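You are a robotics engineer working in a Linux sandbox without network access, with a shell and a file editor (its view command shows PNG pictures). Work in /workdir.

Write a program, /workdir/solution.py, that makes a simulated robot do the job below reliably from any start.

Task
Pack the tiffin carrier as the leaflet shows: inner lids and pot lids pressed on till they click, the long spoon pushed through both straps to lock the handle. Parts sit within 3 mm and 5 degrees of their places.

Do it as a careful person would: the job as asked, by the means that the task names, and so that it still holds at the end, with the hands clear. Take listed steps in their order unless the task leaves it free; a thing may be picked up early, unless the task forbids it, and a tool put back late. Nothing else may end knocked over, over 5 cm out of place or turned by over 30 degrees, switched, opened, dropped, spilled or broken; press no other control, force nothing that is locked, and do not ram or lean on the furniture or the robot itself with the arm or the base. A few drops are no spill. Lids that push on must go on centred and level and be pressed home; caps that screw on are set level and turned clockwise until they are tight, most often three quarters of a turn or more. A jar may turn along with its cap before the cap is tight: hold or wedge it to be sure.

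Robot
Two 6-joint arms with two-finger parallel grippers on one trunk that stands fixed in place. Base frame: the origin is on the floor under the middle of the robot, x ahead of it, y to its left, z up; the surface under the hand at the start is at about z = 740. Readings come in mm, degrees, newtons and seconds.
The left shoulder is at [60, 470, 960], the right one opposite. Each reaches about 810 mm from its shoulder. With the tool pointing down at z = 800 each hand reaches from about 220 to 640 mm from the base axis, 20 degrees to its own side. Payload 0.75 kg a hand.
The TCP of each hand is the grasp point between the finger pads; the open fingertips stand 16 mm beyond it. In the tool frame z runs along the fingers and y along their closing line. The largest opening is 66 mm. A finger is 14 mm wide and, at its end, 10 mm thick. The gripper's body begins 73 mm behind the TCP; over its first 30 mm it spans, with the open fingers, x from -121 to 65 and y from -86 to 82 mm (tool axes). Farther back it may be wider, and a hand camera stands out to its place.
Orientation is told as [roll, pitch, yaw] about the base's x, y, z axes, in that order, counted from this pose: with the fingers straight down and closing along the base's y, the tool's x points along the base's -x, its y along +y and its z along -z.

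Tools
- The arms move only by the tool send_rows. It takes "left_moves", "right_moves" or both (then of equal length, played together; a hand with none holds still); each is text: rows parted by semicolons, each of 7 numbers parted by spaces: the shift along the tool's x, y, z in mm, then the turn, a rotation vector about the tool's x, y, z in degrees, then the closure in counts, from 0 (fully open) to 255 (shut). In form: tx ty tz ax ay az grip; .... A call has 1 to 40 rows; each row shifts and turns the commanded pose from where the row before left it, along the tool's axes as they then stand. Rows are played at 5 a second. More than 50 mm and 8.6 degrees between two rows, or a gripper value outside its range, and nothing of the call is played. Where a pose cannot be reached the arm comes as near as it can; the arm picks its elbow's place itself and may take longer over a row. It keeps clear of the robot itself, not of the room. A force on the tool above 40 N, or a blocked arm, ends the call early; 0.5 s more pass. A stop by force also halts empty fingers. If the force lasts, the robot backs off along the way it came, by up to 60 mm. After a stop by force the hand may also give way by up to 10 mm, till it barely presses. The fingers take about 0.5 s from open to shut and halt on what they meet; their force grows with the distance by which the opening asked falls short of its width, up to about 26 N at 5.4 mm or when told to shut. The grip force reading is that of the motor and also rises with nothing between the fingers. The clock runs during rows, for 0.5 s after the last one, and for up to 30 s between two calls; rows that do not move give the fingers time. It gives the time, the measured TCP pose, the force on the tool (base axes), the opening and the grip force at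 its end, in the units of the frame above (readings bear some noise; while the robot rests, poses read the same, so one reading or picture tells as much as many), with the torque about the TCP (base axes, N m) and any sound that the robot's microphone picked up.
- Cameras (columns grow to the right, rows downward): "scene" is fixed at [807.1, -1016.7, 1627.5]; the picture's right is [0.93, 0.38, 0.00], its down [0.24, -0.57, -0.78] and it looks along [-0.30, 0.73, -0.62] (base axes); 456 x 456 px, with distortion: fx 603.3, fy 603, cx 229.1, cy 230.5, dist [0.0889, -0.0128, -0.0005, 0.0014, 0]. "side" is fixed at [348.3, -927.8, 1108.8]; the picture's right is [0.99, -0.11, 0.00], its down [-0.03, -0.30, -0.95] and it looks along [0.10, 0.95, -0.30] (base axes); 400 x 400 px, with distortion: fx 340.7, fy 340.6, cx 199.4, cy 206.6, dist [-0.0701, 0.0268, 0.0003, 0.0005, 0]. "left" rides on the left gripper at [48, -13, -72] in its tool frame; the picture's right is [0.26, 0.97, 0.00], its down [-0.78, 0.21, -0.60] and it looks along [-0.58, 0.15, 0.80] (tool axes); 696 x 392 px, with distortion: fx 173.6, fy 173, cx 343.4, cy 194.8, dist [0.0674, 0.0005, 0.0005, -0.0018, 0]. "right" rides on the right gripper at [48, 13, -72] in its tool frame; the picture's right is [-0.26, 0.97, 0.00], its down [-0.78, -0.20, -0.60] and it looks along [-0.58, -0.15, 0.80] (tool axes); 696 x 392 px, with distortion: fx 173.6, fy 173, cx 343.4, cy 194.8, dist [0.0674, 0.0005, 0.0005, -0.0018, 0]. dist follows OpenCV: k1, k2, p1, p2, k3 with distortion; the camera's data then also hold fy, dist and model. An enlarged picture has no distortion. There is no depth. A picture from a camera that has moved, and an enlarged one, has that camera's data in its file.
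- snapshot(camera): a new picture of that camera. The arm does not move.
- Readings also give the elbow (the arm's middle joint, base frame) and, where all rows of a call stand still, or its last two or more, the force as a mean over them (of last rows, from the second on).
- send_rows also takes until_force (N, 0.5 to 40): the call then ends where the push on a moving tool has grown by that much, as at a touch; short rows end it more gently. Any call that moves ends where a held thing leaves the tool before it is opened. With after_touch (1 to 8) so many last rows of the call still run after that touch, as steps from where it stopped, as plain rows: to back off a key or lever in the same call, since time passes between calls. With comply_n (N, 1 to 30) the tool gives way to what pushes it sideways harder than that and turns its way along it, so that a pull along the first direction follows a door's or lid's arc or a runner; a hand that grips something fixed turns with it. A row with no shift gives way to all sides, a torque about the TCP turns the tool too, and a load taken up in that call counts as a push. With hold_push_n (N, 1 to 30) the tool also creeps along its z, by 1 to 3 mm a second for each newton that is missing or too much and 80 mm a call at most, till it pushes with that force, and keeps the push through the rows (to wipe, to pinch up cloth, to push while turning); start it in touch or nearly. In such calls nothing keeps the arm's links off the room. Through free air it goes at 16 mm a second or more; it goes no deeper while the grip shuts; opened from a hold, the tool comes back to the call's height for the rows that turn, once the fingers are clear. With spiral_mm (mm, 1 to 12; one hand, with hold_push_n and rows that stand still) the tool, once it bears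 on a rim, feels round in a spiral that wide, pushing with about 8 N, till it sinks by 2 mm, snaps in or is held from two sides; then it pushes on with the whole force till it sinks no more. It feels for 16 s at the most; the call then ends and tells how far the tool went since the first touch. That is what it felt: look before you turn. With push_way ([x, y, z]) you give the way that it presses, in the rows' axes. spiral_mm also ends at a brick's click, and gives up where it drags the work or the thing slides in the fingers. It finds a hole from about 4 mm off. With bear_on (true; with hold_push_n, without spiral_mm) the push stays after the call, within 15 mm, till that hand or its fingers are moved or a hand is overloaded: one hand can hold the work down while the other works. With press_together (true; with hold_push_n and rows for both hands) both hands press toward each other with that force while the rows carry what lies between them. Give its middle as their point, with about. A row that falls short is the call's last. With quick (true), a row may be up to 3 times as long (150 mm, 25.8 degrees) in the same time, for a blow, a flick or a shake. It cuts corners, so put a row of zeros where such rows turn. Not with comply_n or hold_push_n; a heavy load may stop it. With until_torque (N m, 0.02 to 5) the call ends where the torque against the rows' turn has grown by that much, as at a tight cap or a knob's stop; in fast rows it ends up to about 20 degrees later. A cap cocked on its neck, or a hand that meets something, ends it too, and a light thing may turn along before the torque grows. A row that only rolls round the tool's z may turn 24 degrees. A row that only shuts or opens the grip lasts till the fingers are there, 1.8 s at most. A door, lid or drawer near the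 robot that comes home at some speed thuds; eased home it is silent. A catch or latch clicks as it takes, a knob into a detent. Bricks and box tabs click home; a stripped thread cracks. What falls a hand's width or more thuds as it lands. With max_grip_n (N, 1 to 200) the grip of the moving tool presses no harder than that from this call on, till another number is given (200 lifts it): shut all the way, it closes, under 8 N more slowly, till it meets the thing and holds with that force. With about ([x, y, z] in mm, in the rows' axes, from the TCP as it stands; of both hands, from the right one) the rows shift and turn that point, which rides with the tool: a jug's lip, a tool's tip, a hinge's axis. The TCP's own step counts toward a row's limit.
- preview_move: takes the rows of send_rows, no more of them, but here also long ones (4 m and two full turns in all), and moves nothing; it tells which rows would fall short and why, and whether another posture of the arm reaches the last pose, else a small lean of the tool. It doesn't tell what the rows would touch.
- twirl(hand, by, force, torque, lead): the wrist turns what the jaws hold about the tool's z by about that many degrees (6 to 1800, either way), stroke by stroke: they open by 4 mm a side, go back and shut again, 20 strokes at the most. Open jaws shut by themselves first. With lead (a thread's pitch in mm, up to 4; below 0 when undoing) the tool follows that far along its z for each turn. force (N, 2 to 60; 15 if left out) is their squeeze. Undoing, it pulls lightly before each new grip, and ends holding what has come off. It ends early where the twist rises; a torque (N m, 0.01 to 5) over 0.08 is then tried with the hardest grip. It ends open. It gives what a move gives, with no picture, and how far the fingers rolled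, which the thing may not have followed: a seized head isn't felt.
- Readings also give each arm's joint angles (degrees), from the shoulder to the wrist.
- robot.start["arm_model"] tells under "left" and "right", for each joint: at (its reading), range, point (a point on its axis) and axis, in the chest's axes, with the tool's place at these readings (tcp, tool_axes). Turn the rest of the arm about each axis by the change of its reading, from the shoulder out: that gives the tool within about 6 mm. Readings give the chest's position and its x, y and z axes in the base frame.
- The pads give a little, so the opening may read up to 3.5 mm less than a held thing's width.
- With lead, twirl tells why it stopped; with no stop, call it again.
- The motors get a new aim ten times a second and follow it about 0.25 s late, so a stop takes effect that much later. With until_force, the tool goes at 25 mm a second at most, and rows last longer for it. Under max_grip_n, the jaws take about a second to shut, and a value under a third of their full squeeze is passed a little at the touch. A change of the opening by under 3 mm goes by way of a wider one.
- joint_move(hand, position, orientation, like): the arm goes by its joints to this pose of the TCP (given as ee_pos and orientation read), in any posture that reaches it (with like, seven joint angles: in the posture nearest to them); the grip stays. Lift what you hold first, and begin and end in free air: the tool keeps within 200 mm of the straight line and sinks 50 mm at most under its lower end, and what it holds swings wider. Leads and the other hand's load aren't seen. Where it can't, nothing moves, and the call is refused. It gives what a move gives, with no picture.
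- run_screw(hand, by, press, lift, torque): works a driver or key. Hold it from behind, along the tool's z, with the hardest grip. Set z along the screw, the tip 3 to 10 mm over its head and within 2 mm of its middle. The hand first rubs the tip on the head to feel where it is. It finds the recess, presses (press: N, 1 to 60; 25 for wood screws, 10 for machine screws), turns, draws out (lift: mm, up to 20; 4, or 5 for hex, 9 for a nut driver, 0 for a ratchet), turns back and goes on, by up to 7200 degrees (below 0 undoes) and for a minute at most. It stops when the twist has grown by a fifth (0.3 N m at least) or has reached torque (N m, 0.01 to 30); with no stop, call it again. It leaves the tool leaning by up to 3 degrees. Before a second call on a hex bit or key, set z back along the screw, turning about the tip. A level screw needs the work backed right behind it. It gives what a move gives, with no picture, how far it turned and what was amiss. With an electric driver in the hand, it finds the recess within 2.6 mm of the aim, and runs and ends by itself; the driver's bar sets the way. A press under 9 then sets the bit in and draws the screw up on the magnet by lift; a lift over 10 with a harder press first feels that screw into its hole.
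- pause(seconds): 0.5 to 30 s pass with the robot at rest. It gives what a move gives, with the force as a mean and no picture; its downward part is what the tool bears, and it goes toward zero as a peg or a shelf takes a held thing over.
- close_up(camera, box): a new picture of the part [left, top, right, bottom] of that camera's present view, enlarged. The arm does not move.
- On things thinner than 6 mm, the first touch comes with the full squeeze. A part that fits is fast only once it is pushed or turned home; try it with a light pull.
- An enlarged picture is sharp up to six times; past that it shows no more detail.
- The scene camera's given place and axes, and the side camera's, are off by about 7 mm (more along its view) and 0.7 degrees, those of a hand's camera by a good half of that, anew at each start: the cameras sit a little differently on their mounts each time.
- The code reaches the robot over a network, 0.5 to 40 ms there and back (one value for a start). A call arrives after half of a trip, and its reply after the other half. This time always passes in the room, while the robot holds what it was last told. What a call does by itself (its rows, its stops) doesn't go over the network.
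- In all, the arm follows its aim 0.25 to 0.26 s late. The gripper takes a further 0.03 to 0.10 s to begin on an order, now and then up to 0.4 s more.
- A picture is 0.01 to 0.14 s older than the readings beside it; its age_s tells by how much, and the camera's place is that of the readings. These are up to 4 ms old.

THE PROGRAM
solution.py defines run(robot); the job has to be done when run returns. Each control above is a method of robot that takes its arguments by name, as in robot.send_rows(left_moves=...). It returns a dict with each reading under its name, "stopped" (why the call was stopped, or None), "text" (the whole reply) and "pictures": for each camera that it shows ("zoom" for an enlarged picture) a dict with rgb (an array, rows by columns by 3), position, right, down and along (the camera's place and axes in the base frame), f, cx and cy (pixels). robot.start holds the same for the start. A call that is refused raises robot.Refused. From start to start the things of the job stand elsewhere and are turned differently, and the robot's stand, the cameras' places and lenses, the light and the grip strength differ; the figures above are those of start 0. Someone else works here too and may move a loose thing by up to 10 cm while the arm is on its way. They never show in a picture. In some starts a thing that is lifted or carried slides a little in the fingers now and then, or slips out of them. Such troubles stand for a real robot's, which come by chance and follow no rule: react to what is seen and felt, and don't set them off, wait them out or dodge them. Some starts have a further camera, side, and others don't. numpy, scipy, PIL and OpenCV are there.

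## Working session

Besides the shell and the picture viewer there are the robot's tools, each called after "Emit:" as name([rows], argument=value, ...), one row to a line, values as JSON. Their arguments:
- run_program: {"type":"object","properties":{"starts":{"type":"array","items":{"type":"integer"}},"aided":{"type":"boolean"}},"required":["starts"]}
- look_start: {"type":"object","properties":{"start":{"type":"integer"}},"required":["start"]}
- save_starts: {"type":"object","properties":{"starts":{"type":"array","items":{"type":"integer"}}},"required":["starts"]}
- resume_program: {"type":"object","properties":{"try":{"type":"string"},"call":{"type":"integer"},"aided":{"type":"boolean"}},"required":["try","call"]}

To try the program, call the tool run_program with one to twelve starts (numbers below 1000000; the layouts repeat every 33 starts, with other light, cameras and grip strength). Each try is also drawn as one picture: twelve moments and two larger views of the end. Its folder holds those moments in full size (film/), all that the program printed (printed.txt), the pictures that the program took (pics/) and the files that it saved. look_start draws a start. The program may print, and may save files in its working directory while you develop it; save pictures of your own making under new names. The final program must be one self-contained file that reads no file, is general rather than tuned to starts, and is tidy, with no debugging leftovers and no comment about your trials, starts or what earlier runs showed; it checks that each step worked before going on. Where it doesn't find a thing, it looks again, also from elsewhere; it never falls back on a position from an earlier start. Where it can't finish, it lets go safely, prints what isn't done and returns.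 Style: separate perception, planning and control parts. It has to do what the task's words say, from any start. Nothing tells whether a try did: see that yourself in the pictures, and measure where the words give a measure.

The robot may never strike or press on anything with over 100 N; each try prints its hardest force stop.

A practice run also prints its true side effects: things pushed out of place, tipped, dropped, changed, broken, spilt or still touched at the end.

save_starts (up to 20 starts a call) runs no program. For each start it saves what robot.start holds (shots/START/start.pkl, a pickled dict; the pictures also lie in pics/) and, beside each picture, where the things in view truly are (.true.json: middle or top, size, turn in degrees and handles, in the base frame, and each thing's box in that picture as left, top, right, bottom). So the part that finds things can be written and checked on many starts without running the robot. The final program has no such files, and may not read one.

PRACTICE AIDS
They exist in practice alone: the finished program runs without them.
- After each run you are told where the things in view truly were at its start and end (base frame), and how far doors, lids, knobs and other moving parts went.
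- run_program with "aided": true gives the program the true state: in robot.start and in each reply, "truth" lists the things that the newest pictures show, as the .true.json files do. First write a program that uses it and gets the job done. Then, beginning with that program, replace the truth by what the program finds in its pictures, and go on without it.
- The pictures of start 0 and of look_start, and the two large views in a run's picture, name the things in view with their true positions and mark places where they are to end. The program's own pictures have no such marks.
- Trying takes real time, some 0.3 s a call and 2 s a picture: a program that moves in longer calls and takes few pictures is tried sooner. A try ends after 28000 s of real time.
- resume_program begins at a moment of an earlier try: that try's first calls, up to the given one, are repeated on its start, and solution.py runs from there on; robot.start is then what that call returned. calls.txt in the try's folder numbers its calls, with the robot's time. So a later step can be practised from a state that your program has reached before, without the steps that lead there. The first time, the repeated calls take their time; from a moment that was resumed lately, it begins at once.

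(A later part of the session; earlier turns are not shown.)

```bash
cd /workdir; cat src/d_finding.py
```

```text
# ======================================================================================
# Perception: finding the board and the things on it
# ======================================================================================

class Chart:
    """Views laid onto a level plane and merged, on a grid of x (rows) and y (columns)."""
    CELL = 2.0

    def __init__(self, views, low=(170, -640), high=(810, 640)):
        self.views, self.low = views, np.array(low, float)
        self.size = ((np.array(high) - low) / self.CELL).astype(int)
        self.grid = self.low + self.CELL * np.stack(np.indices(self.size), -1)

    def merge(self, z, measure):
        """The mean over the views of a measure of their colours, and how well each cell is seen."""
        total, weights = 0, 0
        plane = np.dstack([self.grid, np.full(self.size, z)]).astype(np.float32)
        for view in self.views:
            camera = view.camera()
            points = cv2.transform(plane, inv(camera)[:3])
            pixels = view.pixels(points).astype(np.float32)
            free = cv2.erode(cv2.remap(view.free(), pixels, None, cv2.INTER_NEAREST) * (points[..., 2] > 15), np.ones((5, 5)))
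            weight = free * (np.float32(camera[2, 3] - z) / np.sqrt(np.einsum("ijk,ijk->ij", points, points)))**3
            total, weights = total + weight * measure(view.colours(pixels)), weights + weight
        return total / (weights + 0.05), weights

    def edges(self, z):
        """Edges as complex numbers whose angle is twice that of their normal."""
        def doubled(lab):
            gx, gy = (cv2.Scharr(lab, cv2.CV_32F, *d) / 16 for d in ((0, 1), (1, 0)))
            square = ((gx + 1j * gy)**2).sum(2)
            return square / (np.abs(square) + 40)
        merged = self.merge(z, doubled)[0]
        return sum(k * cv2.GaussianBlur(part, (0, 0), 0.7) for k, part in ((1, merged.real), (1j, merged.imag)))

    def correlator(self, field):
        """A function that sums the field over weighted offsets, from every cell."""
        padded = [fft.next_fast_len(n + 110) for n in self.size]
        spectrum = fft.fft2(field.astype(np.complex64), padded)

        def correlate(offsets, weights):
            kernel = np.zeros(padded, np.complex64)
            np.add.at(kernel, tuple((offsets / self.CELL).round().astype(int).T), weights)
            return fft.ifft2(spectrum * fft.fft2(kernel).conj()).real[:self.size[0], :self.size[1]]
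        return correlate


def guess_board(views):
    """The pose of the board's top, roughly: the oblong that is blue inside and not around."""
    chart = Chart(views)
    blue, _ = chart.merge(BOARD_TOP, lambda lab: np.tanh(-(lab[..., 2] + 4) / 4))
    correlate, offsets = chart.correlator(blue), box(np.arange(-450, 451, 4), np.arange(-195, 196, 4), [0])[:, :2]
    beyond = (np.abs(offsets) - BOARD_HALF).max(1)
    best = []
    for yaw in rad(np.arange(-110, -69, 2.5)):
        score = correlate(offsets @ turn("z", -yaw)[:2, :2], np.select([beyond < -40, beyond < 0], [0.3, 1], -1))
        best.append((score.max(), yaw, chart.grid.reshape(-1, 2)[score.argmax()]))
    _, yaw, middle = max(best, key=lambda found: found[0])
    return shift(*middle, BOARD_TOP) @ turn("z", yaw)


def single(shape, start, spread, parent=None):
    return Target([(shape, np.eye(4))], start, spread, shape.height * UP / 2, parent)


def calibrate(views):
    """Fits the arms' models to the fingers and the board; returns the board."""
    models = list({view.model.side: view.model for view in views}.values())
    fit(views, [Fingers()], unknowns=models, widths=(25, 12, 5, 2.5), search=False)
    board = single(SHAPES["board"], guess_board(views), [30, 30, 0, 0, 0, 2])
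    fit(views, [board, Fingers()], unknowns=[board, *models], widths=(35, 20, 10, 5, 2.5, 1.5), search=False)
    return board


def best_views(views, target, count):
    """The views that show most of a target, most finely."""
    def worth(view):
        points = target.edges(view, [])[:, :3]
        steepness = -unit(points) @ view.camera()[2, :3]
        return (view.f / norm(points, axis=1) * steepness**2).sum()
    return sorted(views, key=worth)[::-1][:count]


def beyond_board(board, place):
    """How far a place lies beyond the board's nearest edge, and the way outwards."""
    local = apply(inv(board), [place[0], place[1], BOARD_TOP])[:2]
    beyond = np.abs(local) - BOARD_HALF
    k = beyond.argmax()
    return beyond[k], board[:3, k] * np.sign(local[k])


def resting_poses(shape, board, place, yaw, level):
    """How a thing whose outline at that level is at a place may lie: on the board, its edge or the table."""
    beyond, out = beyond_board(board, place)
    flat = shift(*place, BOARD_TOP) @ turn("z", yaw)
    foot = shape.cloud[shape.cloud[:, 2] <= 4]
    reach = (foot @ flat[:3, :3].T @ out).max()
    poses = [flat] * int(beyond < 8) + [shift(z=TABLE_TOP - BOARD_TOP) @ flat] * int(beyond > reach - 8)
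    if -6 < beyond < reach + 8:
        tilt = np.arctan2(BOARD_TOP - TABLE_TOP, reach + max(beyond - 0.3 * level, 0))
        tilted = at(twist(np.r_[0, 0, 0, tilt * np.cross([0, 0, 1], out)]) @ flat, flat[:3, 3])
        poses.append(shift(*-level * np.sin(tilt) * out) @ shift(z=reach * np.sin(tilt) + TABLE_TOP - BOARD_TOP) @ tilted)
    return poses


def surface(views, target, points, others=()):
    """The median colour (Lab) of some points of a target, and how grainy it is there."""
    samples = []
    for view in views:
        seen = apply(target.in_camera(view), points)
        bodies = [body for other in others for body in other.bodies(view)]
        pixels = view.pixels(seen[view.shows(seen, bodies)])[None]
        if pixels.shape[1] > len(points) / 2:
            beside = [view.colours(pixels + step)[0, :, 0] for step in ([2, 0], [-2, 0], [0, 2], [0, -2])]
            colours = view.colours(pixels)[0]
            samples.append(np.median(np.c_[colours, np.abs(colours[:, 0] - np.mean(beside, 0))], axis=0))
    return np.median(samples, axis=0) if samples else np.zeros(4)


@dataclass
class Sought:
    """How many of a kind there are, the level of their outline, and where their colour is taken."""
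    count: int
    level: float
    spots: list
    fits: callable = lambda *colours: True


SOUGHT = {
    "tier": Sought(4, 53, [rings((8, 38), (16, 38), (24, 38))]),
    "carrier lid": Sought(1, 5, [rings((7, LID_HEIGHT)), rings((38, 10))], lambda knob, dome: knob[0] < 0.7 * dome[0]),
    "inner lid": Sought(2, 1, [rings((4, 17)), rings((25, 2), (40, 2))],
                        lambda knob, disc: knob[0] > 0.7 * disc[0] > 35 and norm(disc[1:3]) < 25),
    "frame": Sought(1, 2, []),
    "pot lid": Sought(2, 5, [rings((14, 6))], lambda disc: disc[1] < -12),
    "pot": Sought(2, 24, [rings((5, 17), (10, 17))], lambda filling: filling[2] > 8 and filling[1] > -12),
    "rest": Sought(1, 4, [box(span(-40, 40), [-12, 12], [4])], lambda wood: wood[1] > 3),
    "spoon": Sought(1, 0, [rings((6, -3)) + [SPOON_BOWL, 0, 0]], lambda bowl: bowl[0] > 40),
    "handle": Sought(1, 2, [box(span(-25, 25), [0], [HANDLE_GRIP]), box([-55, 55], span(-12, 12), [3])],
                     lambda grip, plate: grip[0] < min(50, 0.8 * plate[0])),
}
SPOON_LIFTS = SPOON_ON_REST[2, 3], SPOON_DEPTH - 2


@dataclass
class Sighting:
    pose: np.ndarray
    agreement: float
    colours: list


class Finder:
    """Looks for things in a set of views."""

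    def __init__(self, views, board, low=(200, -600), high=(790, 600)):
        self.views, self.board, self.chart = views, board, Chart(views, low, high)
        self.on_edges = lru_cache(maxsize=None)(lambda z: self.chart.correlator(self.chart.edges(z)))

    def outline_peaks(self, shape, level, z, taken, count):
        """The places and yaws at which a shape's outline best lies on the chart's edges."""
        rows = silhouette(shape.edges, shift(z=-1e4))
        rows = rows[np.abs(rows[:, 2] + 1e4 - level) < 7]
        points, normals = rows[:, :2], unit(rows[:, 4:2:-1] * [1, -1])
        round_one = np.ptp(norm(points, axis=1)) < 3
        yaws = [0.0] if round_one else np.arange(0, 2 * np.pi / shape.turns, 5 / shape.radius)
        scores = np.array([self.on_edges(z)(points @ R.T, (normals @ R.T @ [1, 1j])**2 / len(points))
                           for R in turn("z", yaws)[:, :2, :2]])
        score, peaks = scores.max(0), []
        for thing in taken:
            score[norm(self.chart.grid - thing.place[:2], axis=2) < 0.8 * thing.shape.cloud[:, 1].max()] = 0
        for _ in range(count):
            cell = np.unravel_index(score.argmax(), score.shape)
            peaks.append((score[cell], self.chart.grid[cell], yaws[scores[(slice(None), *cell)].argmax()]))
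            score[norm(self.chart.grid - self.chart.grid[cell], axis=2) < 20] = 0
        return peaks

    def examine(self, kind, start, leeway, others):
        """Fits a thing near a pose; its sighting finds no agreement unless it has the right colours."""
        target, sought = single(SHAPES[kind], start, leeway), SOUGHT[kind]
        views = best_views(self.views, target, 6)
        fit(views, [target], others)
        colours = [surface(views, target, spot, others) for spot in sought.spots]
        return Sighting(target.pose(), target.agreement * (target.seen > 40 and sought.fits(*colours)), colours)

    def find(self, kind, count, known):
        """Sightings of up to so many things of a kind beside the known ones, the surest first."""
        shape, level = SHAPES[kind], SOUGHT[kind].level
        taken = [thing for thing in known if (kind, thing.kind) != ("spoon", "rest")]
        others = [single(thing.shape, thing.pose, np.zeros(6)) for thing in known]
        peaks, tried, sightings = [], [], []
        for lift in SPOON_LIFTS if kind == "spoon" else (0, -7):
            peaks += [(*peak, max(lift, 0)) for peak in self.outline_peaks(shape, level, BOARD_TOP + level + lift, taken, count + 6)]
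        for score, place, yaw, lift in sorted(peaks, key=lambda peak: -peak[0]):
            if any(norm(place - other) < 10 for other in tried) or beyond_board(self.board, place)[0] > 70:
                continue
            if score < 0.12 or sum(s.agreement > 0.8 for s in sightings) >= count:
                break
            tried.append(place)
            spins = np.arange(6) * np.pi / 6 if kind == "frame" else [0]
            lean = 1 if beyond_board(self.board, place)[0] < -8 else 4
            leeway = shape.leeway(3, lean, lean, 10 if kind == "frame" else 3)
            sightings.append(max((self.examine(kind, shift(z=lift) @ T @ turn("z", spin), leeway, others) for spin in spins
                                  for T in resting_poses(shape, self.board, place, yaw, level)), key=lambda s: s.agreement))
        found = []
        for sighting in sorted(sightings, key=lambda s: -s.agreement):
            if sighting.agreement > 0.55 and all(norm((sighting.pose - s.pose)[:2, 3]) > 1.5 * shape.radius for s in found):
                found.append(sighting)
        return found[:count]


FILLINGS = {
    "tier": [("rasam tier", lambda c: c[1] - 0.3 * c[2]), ("dal tier", lambda c: c[2]),
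             ("rice tier", lambda c: c[3]), ("empty tier", lambda c: 0)],
    "pot": [("cashew pot", lambda c: c[0] - 1.5 * c[1] + 3 * c[3]), ("spice pot", lambda c: 0)],
}


def named(kind, sightings, known):
    """Things of the sightings; tiers and pots are told apart by what they hold: red, yellow, grainy or pale."""
    left, things = list(sightings), []
    for name, likeness in FILLINGS.get(kind, ()):
        if all(thing.name != name for thing in known):
            things.append(Thing(name, kind, left.pop(np.argmax([likeness(s.colours[0]) for s in left])).pose))
    return things + [Thing(kind, kind, sighting.pose) for sighting in left]


def follow(views, parts, start, spread, others, pivot, guesses=()):
    """The target of some parts, fitted near a start; if they don't show there, it looks farther off and at other guesses."""
    def attempt(begin, scale):
        target = Target(parts, begin, scale * np.array(spread, float), pivot)
        fit(views, [target], others)
        return target

    near = attempt(start, 1)
    if near.found or near.seen < 20:
        return near
    far = max((attempt(begin, 1) for begin in (attempt(start, 2.5).pose(), *guesses)), key=lambda target: target.support)
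    return far if far.found and far.agreement > near.agreement + 0.12 and far.support > 1.25 * near.support else near


def gone_along(befores, afters, points, way):
    """How far some points have gone along a way between two sets of pictures from cameras at rest."""
    distances = np.arange(0, 15, 0.5)
    points, unlike = (points[:, None] + box(*[[-1, 1]] * 3)).reshape(-1, 3), np.zeros(len(distances))
    for pair in zip(befores, afters):
        shown = points[np.all([view.shows(apply(inv(view.camera()), points)) for view in pair], axis=0)]
        if len(shown):
            then, now = (view.colours(view.pixels(apply(inv(view.camera()), shown + np.outer(d, way)[:, None])))[..., 0]
                         for view, d in zip(pair, ([0], distances)))
            unlike += np.minimum(np.abs(now - then), 20).sum(1)
    return distances[unlike.argmin()]


class Table:
    """What is known of the board and the things. The carrier is the frame with all that is packed."""

    def __init__(self, board):
        self.board, self.things = board, []

    @property
    def frame(self):
        return called(self.things, "frame")

    def blockers(self, *apart):
        return [single(thing.shape, thing.pose, np.zeros(6)) for thing in self.things if thing not in apart]

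    def take_stock(self, views, step):
        """Finds the carrier and all that is loose anew; the thing of the step at hand may be either.

        Returns the kinds of which some were not found.
        """
        finder, missing = Finder(views, self.board), []
        fast = any(thing.closed for thing in self.things if thing.name == step.closes)
        self.things = [thing for thing in self.things if thing.packed and (fast or thing.name != step.name)]
        if self.things:
            loose = self.find_on_carrier(finder, step)
            if not self.see_carrier(views, *loose).found:
                self.things = [thing for thing in self.things if thing not in loose]
                missing += [] if self.search_carrier(finder) else ["frame"]
                self.find_on_carrier(finder, step)
        for kind, sought in SOUGHT.items():
            count = sought.count - sum(thing.kind == kind for thing in self.things)
            sightings = finder.find(kind, count, self.things) if count else []
            if len(sightings) < count:
                missing.append(kind)
            if len(sightings) == count or kind not in FILLINGS:
                self.things += named(kind, sightings, self.things)
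        if "frame" not in missing and not self.frame.packed:
            flip = self.frame.pose[:3, 0] @ (SHOULDER["right"] - self.frame.place) < 0
            self.frame.pose, self.frame.packed = upright(self.frame.pose) @ turn("z", np.pi * flip), True
        return missing

    def find_on_carrier(self, finder, step):
        """Looks for a step's thing on or about its seat; returns it in a list if it is there."""
        if called(self.things, step.name):
            return []
        seat = self.frame.pose @ step.seat
        starts = [seat, *(shift(z=4) @ seat @ twist([0, 0, 0, *rad(5) * way]) for way in ring(1, 0, 4))]
        if step.kind == "handle":
            starts = [seat, shift(z=STRAP_TOP - step.seat[2, 3]) @ seat]
        best = max((finder.examine(step.kind, start, SHAPES[step.kind].leeway(4, 3, 3, 3), self.blockers()) for start in starts),
                   key=lambda sighting: sighting.agreement)
        found = [Thing(step.name, step.kind, best.pose, packed=True)] if best.agreement > 0.6 else []
        self.things += found
        return found

    def refine(self, views):
        """Fits the arms' models again, together with all the things."""
        models = list({view.model.side: view.model for view in views}.values())
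        targets = [single(thing.shape, thing.pose, [2, 2, 0.5, 0.5, 0.5, 1]) for thing in self.things]
        board = single(SHAPES["board"], self.board, [3, 3, 0, 0, 0, 0.5])
        fit(views, [*targets, board, Fingers()], unknowns=[*targets, board, *models], widths=(2.5, 1.5), search=False)
        self.board = board.pose()
        for thing, target in zip(self.things, targets):
            thing.pose = target.pose()

    def move_carrier(self, T):
        change = T @ inv(self.frame.pose)
        for thing in self.things:
            if thing.packed:
                thing.pose = change @ thing.pose

    def carrier_parts(self, *apart):
        return [(thing.shape, inv(self.frame.pose) @ thing.pose) for thing in self.things if thing.packed and thing not in apart]

    def carrier_top(self):
        return UP * max(thing.place[2] - self.frame.place[2] + thing.shape.height * (thing is not self.frame)
                        for thing in self.things if thing.packed)

    def around_carrier(self, *apart):
        return self.blockers(*(thing for thing in self.things if thing.packed and thing not in apart))

    def see_carrier(self, views, *apart):
        """Brings the carrier's pose up to date, as this hand sees it, without the help of the things `apart`."""
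        top = self.carrier_top()
        start = at(upright(self.frame.pose), [*apply(self.frame.pose, top)[:2], BOARD_TOP])
        target = follow(views, self.carrier_parts(*apart), start, [3, 3, 2, 0.3, 0.3, 1], self.around_carrier(*apart), top)
        if target.found:
            self.move_carrier(target.pose())
        return target

    def search_carrier(self, finder):
        """Looks for the carrier all over the board, by its topmost rim."""
        parts = self.carrier_parts()
        shape, part = max((p for p in parts if p[0] in (SHAPES["frame"], SHAPES["tier"])), key=lambda p: p[1][2, 3])
        level = SOUGHT["tier" if shape is SHAPES["tier"] else "frame"].level
        for _, place, _ in finder.outline_peaks(shape, level, BOARD_TOP + part[2, 3] + level, [], 4):
            targets = [Target(parts, shift(*place, BOARD_TOP) @ turn("z", yaw_of(self.frame.pose) + swing), [3, 3, 1, 0.3, 0.3, 6])
                       for swing in rad([0, 15, -15, 30, -30])]
            views = best_views(finder.views, targets[0], 5)
            for target in targets:
                fit(views, [target])
            best = max(targets, key=lambda target: target.agreement)
            if best.found:
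                self.move_carrier(best.pose())
                return True
        return False

    def see(self, views, thing, spread, pivot=None, watches=(), guesses=()):
        """Brings a thing's pose up to date, given how far off it may be; returns its target.

        With watches, the thing is at the carrier, and that is fitted along with it.
        """
        views, pivot = [*views, *watches], thing.shape.height * UP / 2 if pivot is None else pivot
        target = follow(views, [(thing.shape, np.eye(4))], thing.pose, spread, self.blockers(thing), pivot, guesses)
        if watches and not target.absent:
            self.fit_parts(views, thing, [target, *(watch.model for watch in watches)], search=False)
        if target.found:
            thing.pose = target.pose()
        return target

    def locate(self, watch):
        """The true pose of a far camera that has the whole table in view."""
        parts = [(SHAPES["board"], self.board), *((thing.shape, thing.pose) for thing in self.things)]
        fit([watch], [Target(parts, np.eye(4), np.zeros(6))], unknowns=[watch.model])
        return watch.camera()

    def fit_parts(self, views, apart, along=(), search=True):
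        """Fits the frame and the stray of each packed thing from it, `along` with other targets and cameras' models."""
        frame = Target([(self.frame.shape, np.eye(4))], self.frame.pose, [1.5, 1.5, 1, 0.2, 0.2, 1.5], self.carrier_top())
        parts = {thing: single(thing.shape, inv(frame.start) @ thing.pose, thing.shape.leeway(1, 0, thing.kind == "handle", 1), frame)
                 for thing in self.things if thing.packed and thing not in (self.frame, apart)}
        unknowns = [frame, *parts.values(), *along]
        targets = [unknown for unknown in unknowns if isinstance(unknown, Target)]
        fit(views, targets, self.blockers(self.frame, *parts, *[apart] * bool(along)), unknowns, (2.5, 1.5), search)
        for thing, target in {self.frame: frame, **parts}.items():
            thing.pose = target.pose()

    def lines_up(self, watch, apart):
        """Fits a far camera to the carrier, and the carrier's parts to its picture; tells whether the carrier showed in its place."""
        carrier = Target(self.carrier_parts(apart), self.frame.pose, np.zeros(6))
        expected = apply(carrier.in_camera(watch), self.carrier_top())
        fit([watch], [carrier], self.around_carrier(apart), [watch.model], (3, 1.5))
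        off = norm(np.cross(apply(carrier.in_camera(watch), self.carrier_top()), unit(expected)))
        if carrier.seen > 150 and carrier.agreement > 0.5 and off < 11:
            self.fit_parts([watch], apart)
            return True
        return False

    def gone(self, view, near, reach):
        """The loose things near a place that are well in a view but do not show."""
        gone = []
        for thing in self.things:
            if not thing.packed and norm((thing.place - near)[:2]) < reach + thing.shape.radius:
                target = single(thing.shape, thing.pose, [2.5, 2.5, 1.5, 1, 1, 1])
                fit([view], [target], self.blockers(thing))
                if target.seen > 0.6 * len(silhouette(thing.shape.edges, target.in_camera(view))) and target.agreement < 0.35:
                    gone.append(thing)
        return gone
```

```bash
cd /workdir; cat dev/ed.py dev/build.sh dev/logger.py; cat /tmp/t4.py; echo ------; cat /tmp/t5.py; cat dev/rep.py
```

```text
def sub(f,a,b,n=1):
    f={'a':'a_geometry','b':'b_things','c':'c_perception','d':'d_finding','e':'e_planning','f':'f_control','g':'g_job'}.get(f,f)
    f='/workdir/src/%s.py'%f if '/' not in f else '/workdir/'+f
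    s=open(f).read(); assert a in s,(f,a); open(f,'w').write(s.replace(a,b,n))
def between(f,a,b,new):
    """replace from the start of a up to (not including) b"""
    f={'a':'a_geometry','b':'b_things','c':'c_perception','d':'d_finding','e':'e_planning','f':'f_control','g':'g_job'}.get(f,f)
    f='/workdir/src/%s.py'%f if '/' not in f else '/workdir/'+f
    s=open(f).read(); i=s.index(a); j=s.index(b,i+1) if b else len(s); open(f,'w').write(s[:i]+new+s[j:])
#!/bin/bash
cd /workdir; cat src/[a-g]_*.py > solution.py
if [ "$1" = dev ]; then head -2 dev/truthworld.py >> solution.py; cat dev/logger.py $2 >> solution.py; fi
python3 -c "exec(open('solution.py').read())"


# ---------------- development log ----------------
import pickle,time,traceback
np.set_printoptions(linewidth=220,suppress=True,precision=1)
LOG=open('log.txt','w'); EV=[]; G={'truth':{},'n':0,'pics':0}
def say(*a):
    print('[%d %.0f]'%(G['n'],G['job'].link.readings['t']),*a,file=LOG,flush=True)
def f1(v): return '('+' '.join('%.1f'%x for x in np.ravel(v))+')'
def tru(thing,near=None):
    c=[t for t in G.get('now') or [] if NAME.get(t['name'],t['name']) in (thing.name,thing.kind)]
    if not c: return None
    ref=thing.place if near is None else near
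    t=min(c,key=lambda t:norm(np.array(t['centre'])-ref)); p=np.array(t['centre'],float)
    if thing.kind=='frame': p[2]=750
    elif thing.kind!='spoon': p[2]-=thing.shape.height/2
    return p,t
def mid(thing,T=None):
    T=thing.pose if T is None else T
    if thing.kind=='frame': return T[:3,3]
    return T[:3,3] if thing.kind=='spoon' else apply(T,[0,0,thing.shape.height/2])-[0,0,thing.shape.height/2]
def wrapm(cls,name,before=None,after=None):
    old=getattr(cls,name)
    def new(self,*a,**k):
        if before: before(self,*a,**k)
        r=old(self,*a,**k)
        if after:
            try: after(self,r,*a,**k)
            except Exception: say('logger',traceback.format_exc()[-300:])
        return r
    setattr(cls,name,new)
class Spy:
    def __init__(s,robot): s.robot=robot; s.start=robot.start; s.Refused=robot.Refused
    def send_rows(s,**k): return s.robot.send_rows(**k)
    def close_up(s,camera,box):
        r=s.robot.close_up(camera=camera,box=box); G['n']+=1; G['pics']+=1; p=r['pictures']['zoom']; p['index']=G['pics']
        G['now']=(G.get('now') or [])*G.get('fresh',0)+(r.get('truth') or []); G['fresh']=1
        EV.append(('pic',G['n'],dict({k:v for k,v in p.items() if k!='rgb'},cam=camera,truth=r.get('truth'))))
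        return r
def _play(self,r,side,rows):
    G['n']+=1; G['fresh']=0
    if r or self.readings.get('heard'): say('   !!',r,self.readings.get('heard'))
wrapm(Link,'play',after=_play)
def _vinit(self,r,picture,*a,**k): self.index=picture['index']
wrapm(View,'read',after=_vinit)
NM={id(v):k for k,v in SHAPES.items()}
def _winit(w,r,picture,camera,views,doubt=1): w.idle=[vrec(v) for v in views[1:]]
wrapm(Watch,'__init__',after=_winit)
def vrec(v): return dict(index=v.index,camera=v.camera(),idle=v.idle) if isinstance(v,Watch) else dict(index=v.index,opening=v.opening,error=v.model.error.copy(),told=v.model.told_mount)
def state(t): return [(x.name,x.kind,x.pose.copy(),x.packed,x.closed) for x in t.things]
def tag(t): return '%s%d/%d'%('' if t.found else 'FAIL',t.seen,100*t.agreement)
_follow=follow
def follow(views,parts,start,spread,others,pivot,guesses=()):
    t=_follow(views,parts,start,spread,others,pivot,guesses); T=t.pose() if t.found else None
    EV.append(('follow',G['n'],dict(views=[vrec(v) for v in views],parts=[(NM[id(s)],p) for s,p in parts],start=start,spread=spread,pivot=pivot,out=T,others=[([(NM[id(s)],p) for s,p in o.parts],o.pose()) for o in others],step=G['job'].steps[0].name)))
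    G.setdefault('fits',[]).append(tag(t)); return t
def _watch(j,r,view,thing): G['watches']=[vrec(w) for w in r]
wrapm(Job,'watch',after=_watch)
def _sight0(j,views,thing,all_round=False): G.pop('watches',None); G['pend']=dict(views=[vrec(v) for v in views],before=state(j.table),board=j.table.board,thing=j.table.things.index(thing),step=j.step.name)
def _sight(j,r,views,thing,all_round=False):
    if 'watches' in G and len(views)==2: G['pend']['views']+=G['watches']
    else: G.pop('pend')
wrapm(Job,'sight_carrier',before=_sight0,after=_sight)
def _see(t,r,views,thing,spread,pivot=None,watches=(),guesses=()):
    e=G.pop('pend',None)
    if e: e.update(spread=spread,pivot=pivot,after=state(t)); EV.append(('round',G['n'],e)); G['fits'].append('='+tag(r)); G['seen']=thing.pose.copy()
wrapm(Table,'see',after=_see)
_gone=gone_along
def gone_along(*a):
    r=_gone(*a); say('     carrier went',r); return r
wrapm(Table,'lines_up',after=lambda t,r,w,*a: G.setdefault('fits',[]).append('W%s%.0f'%('' if r else 'FAIL',norm(apply(twist(w.model.error),apply(inv(w.camera()),t.frame.place))-apply(inv(w.camera()),t.frame.place)))))
wrapm(Table,'take_stock',before=lambda t,views,step: EV.append(('stock',G['n'],dict(views=[vrec(v) for v in views],before=state(t),board=t.board,step=step.name))))
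def _route(r,out):
    if out is None: EV.append(('noway',G['n'],dict(things=state(G['job'].table),board=r.room.board,side=r.side,ends=r.poses(r.ends),opening=r.opening,load=r.load and (NM[id(r.load[0])],r.load[1]),held=G['job'].hold and G['job'].table.things.index(G['job'].hold.thing)))); say('   no way',f1(r.end_rooms))
    elif r.load: say('     route',len(out),'high',int((np.array([(T@r.load[1])[2,3] for T in out])>820).sum()))
wrapm(Router,'route',after=_route)
def fits(): return ' '.join(G.pop('fits',[])[-7:])
def _survey(j,r):
    say('survey missing',r,'board',f1(j.table.board[:2,3]),*[h[0]+f1(deg(a.model.error[:6]))+f1(a.model.error[9:12]) for h,a in j.arms.items()])
    say('   ',' '.join('%s%s%s'%(t.name,f1(t.place),'^%d'%deg(lean_of(t.pose)) if lean_of(t.pose)>.04 else '') for t in j.table.things))
wrapm(Job,'survey',after=_survey)
def _pick0(j,thing,plan): say('== pick',thing.name,plan.side,'rating %.0f'%plan.rating,'tilt %.0f'%deg(lean_of(plan.pick@DOWN)),'heading %.0f>%.0f'%(deg(yaw_of(plan.pick@DOWN)),deg(yaw_of(plan.place@DOWN))),'again'*thing.packed); G['was']=thing.pose.copy()
def _hinit(h,r,arm,thing,grasp):
    s=replace(thing.shape,samples=360).symmetries()@grasp.pose; e=min((untwist(inv(T)@inv(h.inside)) for T in s),key=lambda e:norm(e[3:]))
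    say('   grasp: seen-survey',f1(thing.place-G['was'][:3,3]),'tool err',f1(e[:3]),'width',arm.width,fits()); G['in0']=h.inside
wrapm(Job,'approach',before=_pick0); wrapm(Hold,'__init__',after=_hinit)
def inhand(h):
    d=untwist(inv(G['in0'])@h.inside); G['in0']=h.inside; t=tru(h.thing,h.pose[:3,3])
    return 'hand'+f1(d[:3])+f1(deg(d[3:]))+' lean %.1f'%deg(lean_of(h.pose))+('/%s'%t[1].get('tilt') if t else '')
wrapm(Job,'lift',after=lambda j,r: say('   lifted',*((inhand(j.hold),'w',j.hold.arm.width) if r else ('SET BACK',)),fits()))
def _align(j,r,place,all_round=False,play=1):
    step=j.step; h=j.hold; fr=j.table.frame; rel=mid(h.thing,h.pose)-j.seat[:3,3]; ref=j.vessel if j.vessel and not j.vessel.closed else fr; a,b=tru(h.thing,h.pose[:3,3]),tru(ref); s=''
    if a and b:
        true=a[0]-np.r_[b[0][:2],750+step.seat[2,3]]-(0 if ref is not fr else upright(fr.pose)[:3,:3]@(inv(fr.pose)@j.seat)[:3,3]*[1,1,0]); s='ERR'+f1(rel-true)
    say('   align'+'*'*all_round,f1(rel),s,inhand(h),'fr',f1(fr.place),'%.1f %.1f'%(deg(lean_of(fr.pose)),deg(yaw_of(fr.pose))),fits())
wrapm(Job,'align',after=_align)
def _bear(a,r,goal,force=0): say('     bear %.0f'%force,f1(a.pose[:3,3]-goal[:3,3]),'F',f1(a.link.readings[a.side+'_force']))
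wrapm(Arm,'bear',after=_bear)
def _glide(a,r,goal,way,d): say('     glide',f1(a.pose[:3,3]-goal[:3,3]-way*d[-1]))
wrapm(Arm,'glide',after=_glide)
def _send0(a,commands): G['cmd']=(a,commands[-1],commands[0])
def _send(a,r,commands):
    d=separation(forward(a.side,a.command),forward(a.side,a.joints))[0]
    if d>G.get('lagmax',18): G['lagmax']=d; say('     lag %.0f'%d,f1(deg(a.joints)),f1(deg(a.command-a.joints)))
wrapm(Arm,'send',before=_send0,after=_send)
def _inspect(j,r,t,arm):
    a,b=tru(t),tru(j.table.frame); fr=j.table.frame.pose; s=''; step=j.step; off=inv(fr@step.seat)@G['seen'] 
    if a and b: s='TRUE'+f1(upright(fr)[:3,:3].T@(a[0]-b[0])-step.seat[:3,3])+' tilt %s frame %s %s'%(a[1].get('tilt'),f1(b[0][:2]),b[1]['yaw'])
    say('   inspect',r,'stack',' '.join('%.0f,%.0f'%tuple(upright(fr)[:2,:2].T@(tru(x)[0]-b[0])[:2]) for x in j.table.things if x.packed and x.kind=='tier' and b and tru(x)),'|',f1(off[:3,3]),'%.1f'%deg(lean_of(off)),s,fits())
wrapm(Job,'sits',after=_inspect)
wrapm(Job,'put_down',before=lambda j,spot,plan: say('   put down at',f1(spot[:3,3])))
def _minit(m,r,text):
    say('   MISHAP',text,fits(),*(('q',f1(deg(G['cmd'][0].joints)),'first',f1(deg(G['cmd'][2])),'last',f1(deg(G['cmd'][1])),'F',f1(G['job'].link.readings[G['cmd'][0].side+'_force'])) if 'stopped' in text else ())); G['mis']=G.get('mis',0)+1
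    if G['mis']>7: raise Abort()
Mishap.__init__=lambda self,text:(Exception.__init__(self,text),_minit(self,None,text))[0]
wrapm(Job,'__init__',after=lambda j,r,robot: G.update(job=j))
class Abort(BaseException): pass
def traced(name):
    old=getattr(Job,name)
    def new(self,*a):
        try: return old(self,*a)
        except Mishap: raise
        except Exception:
            say('   BUG',traceback.format_exc()[-900:]); G['mis']=G.get('mis',0)+2
            if G['mis']>7: raise Abort()
            raise
    setattr(Job,name,new)
for _n in('attempt','survey','let_go'): traced(_n)
_run=run
def run(robot):
    try: _run(Spy(robot))
    except Abort: print('aborted')
    except Exception: print(traceback.format_exc()[-700:])
    finally: pickle.dump(EV,open('events.pkl','wb')); say('end cpu %.0f'%time.process_time())
exec(open('/tmp/t3.py').read().split('if __name__')[0])
r=Run('026_start30')
for n,e in [r.round[1],r.round[8],r.round[-1]]:
    t=table_of(e,'after'); steps=leaflet(); k=[s.name for s in steps].index(e['step']); steps=steps[k+1:]; print('call',n,e['step'])
    foreseen=[replace(x) for x in t.things]
    for step in steps:
        th=thing_for(step,foreseen)
        if step.kind=='carrier lid':
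            P=Planner(foreseen,t.board,th); picks=P.picks(th.pose); on=to_seat(P,step,foreseen); print(th.place,t.frame.place)
            for (side,g),pk in picks.items():
                if pk.ratings.max()>-50: print('  ',side,'tilt %.0f'%deg(lean_of(g.pose@DOWN)),'pick %.1f'%pk.ratings.max(),(pk.ratings>-50).sum(),'place %.1f'%on(side,g).ratings.max(),why(P.room,side,pk.poses[[pk.ratings.argmax()]],g.open_to))
            print('  direct',best_plan(picks,on).rating)
            break
        th.pose,th.packed=seat_of(step,foreseen),True
------
exec(open('/tmp/t3.py').read().split('if __name__')[0])
r=Run('026_start30')
n,e=r.round[1]; t=table_of(e,'after'); th=called(t.things,'carrier lid')
room=Room(t.things,t.board,th); fr=Room([x for x in t.things if x.packed],t.board); fr.cloud=fr.all=np.concatenate([x.cloud() for x in t.things if x.packed])
for tilt in (35,40,45,50,55):
    g=shift(x=5*np.sin(rad(tilt)))@fingertips_at((0,0,16),rad(tilt))
    for h in (36,42,48,54,60,66):
        T=shift(*th.place)@turn('z',rad(h))@g
        print(tilt,h,why(room,'right',[T],48)[0],'| carrier',' '.join(why(fr,'right',[T],48)[0].split()[2:6]))
# replay of logged fits
exec(open('/workdir/dev/pv.py').read())
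import pickle,glob,re
class Run:
    def __init__(s,name):
        s.name=name; s.d='/workdir/runs/'+name; s.ev=pickle.load(open(s.d+'/events.pkl','rb'))
        s.files=sorted(glob.glob(s.d+'/pics/*zoom.png'),key=lambda f:int(re.findall(r'(\d+)_zoom',f)[0]))
        s.pics={e['index']:e for k,n,e in s.ev if k=='pic'}
        for kind in('follow','round','stock','noway'): setattr(s,kind,[(n,e) for k,n,e in s.ev if k==kind])
    def views(s,recs):
        out=[]; models={}; idle=[]
        for d in recs:
            p=dict(s.pics[d['index']]); p['rgb']=cv2.imread(s.files[d['index']-1])[...,::-1]
            if 'camera' in d:
                if 'idle' in d: idle=s.views(d['idle'])
                elif p['cam']!='scene': idle=s.views([dict([x for x in s.stock[0][1]['views'] if s.pics[x['index']]['cam']==p['cam']][0],index=d['index'],opening=28)])
                v=Watch(p,d['camera'],[own,*idle])
            else:
                m=models.setdefault(p['cam'],ArmModel(p['cam'],d['told'])); m.error=d['error'].copy(); own=v=View(p,m,d['opening'])
            v.index=d['index']; v.truth=p['truth']; v.cam=p['cam']; out.append(v)
        return out
    def case(s,e):
        return s.views(e['views']),[(SHAPES[k],p) for k,p in e['parts']],[Target([(SHAPES[k],p) for k,p in ps],T,np.zeros(6)) for ps,T in e['others']]
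def table_of(e,key='before'):
    t=Table(e['board']); t.things=[Thing(n,k,T.copy(),p,c) for n,k,T,p,c in e[key]]; return t
def shown(views,t,others):
    return [Match(v,t,[b for o in others for b in o.bodies(v)],[t],6) for v in views]
def drawn(views,table,which=lambda t:True):
    ms=[m for th in table.things if which(th) for m in shown(views,single(th.shape,th.pose,np.zeros(6)),table.blockers(th))]
    return [draw(v,ms) for v in views]

def all_round(t,views,watches,th,spread,pivot,step=None,guesses=()):
    j=Job.__new__(Job); j.table=t; j.watch=lambda v,x:watches; j.steps=[s for s in leaflet() if s.name==step] or leaflet()
    return t.see(views,th,spread,pivot,j.sight_carrier(views,th,True),guesses)
```

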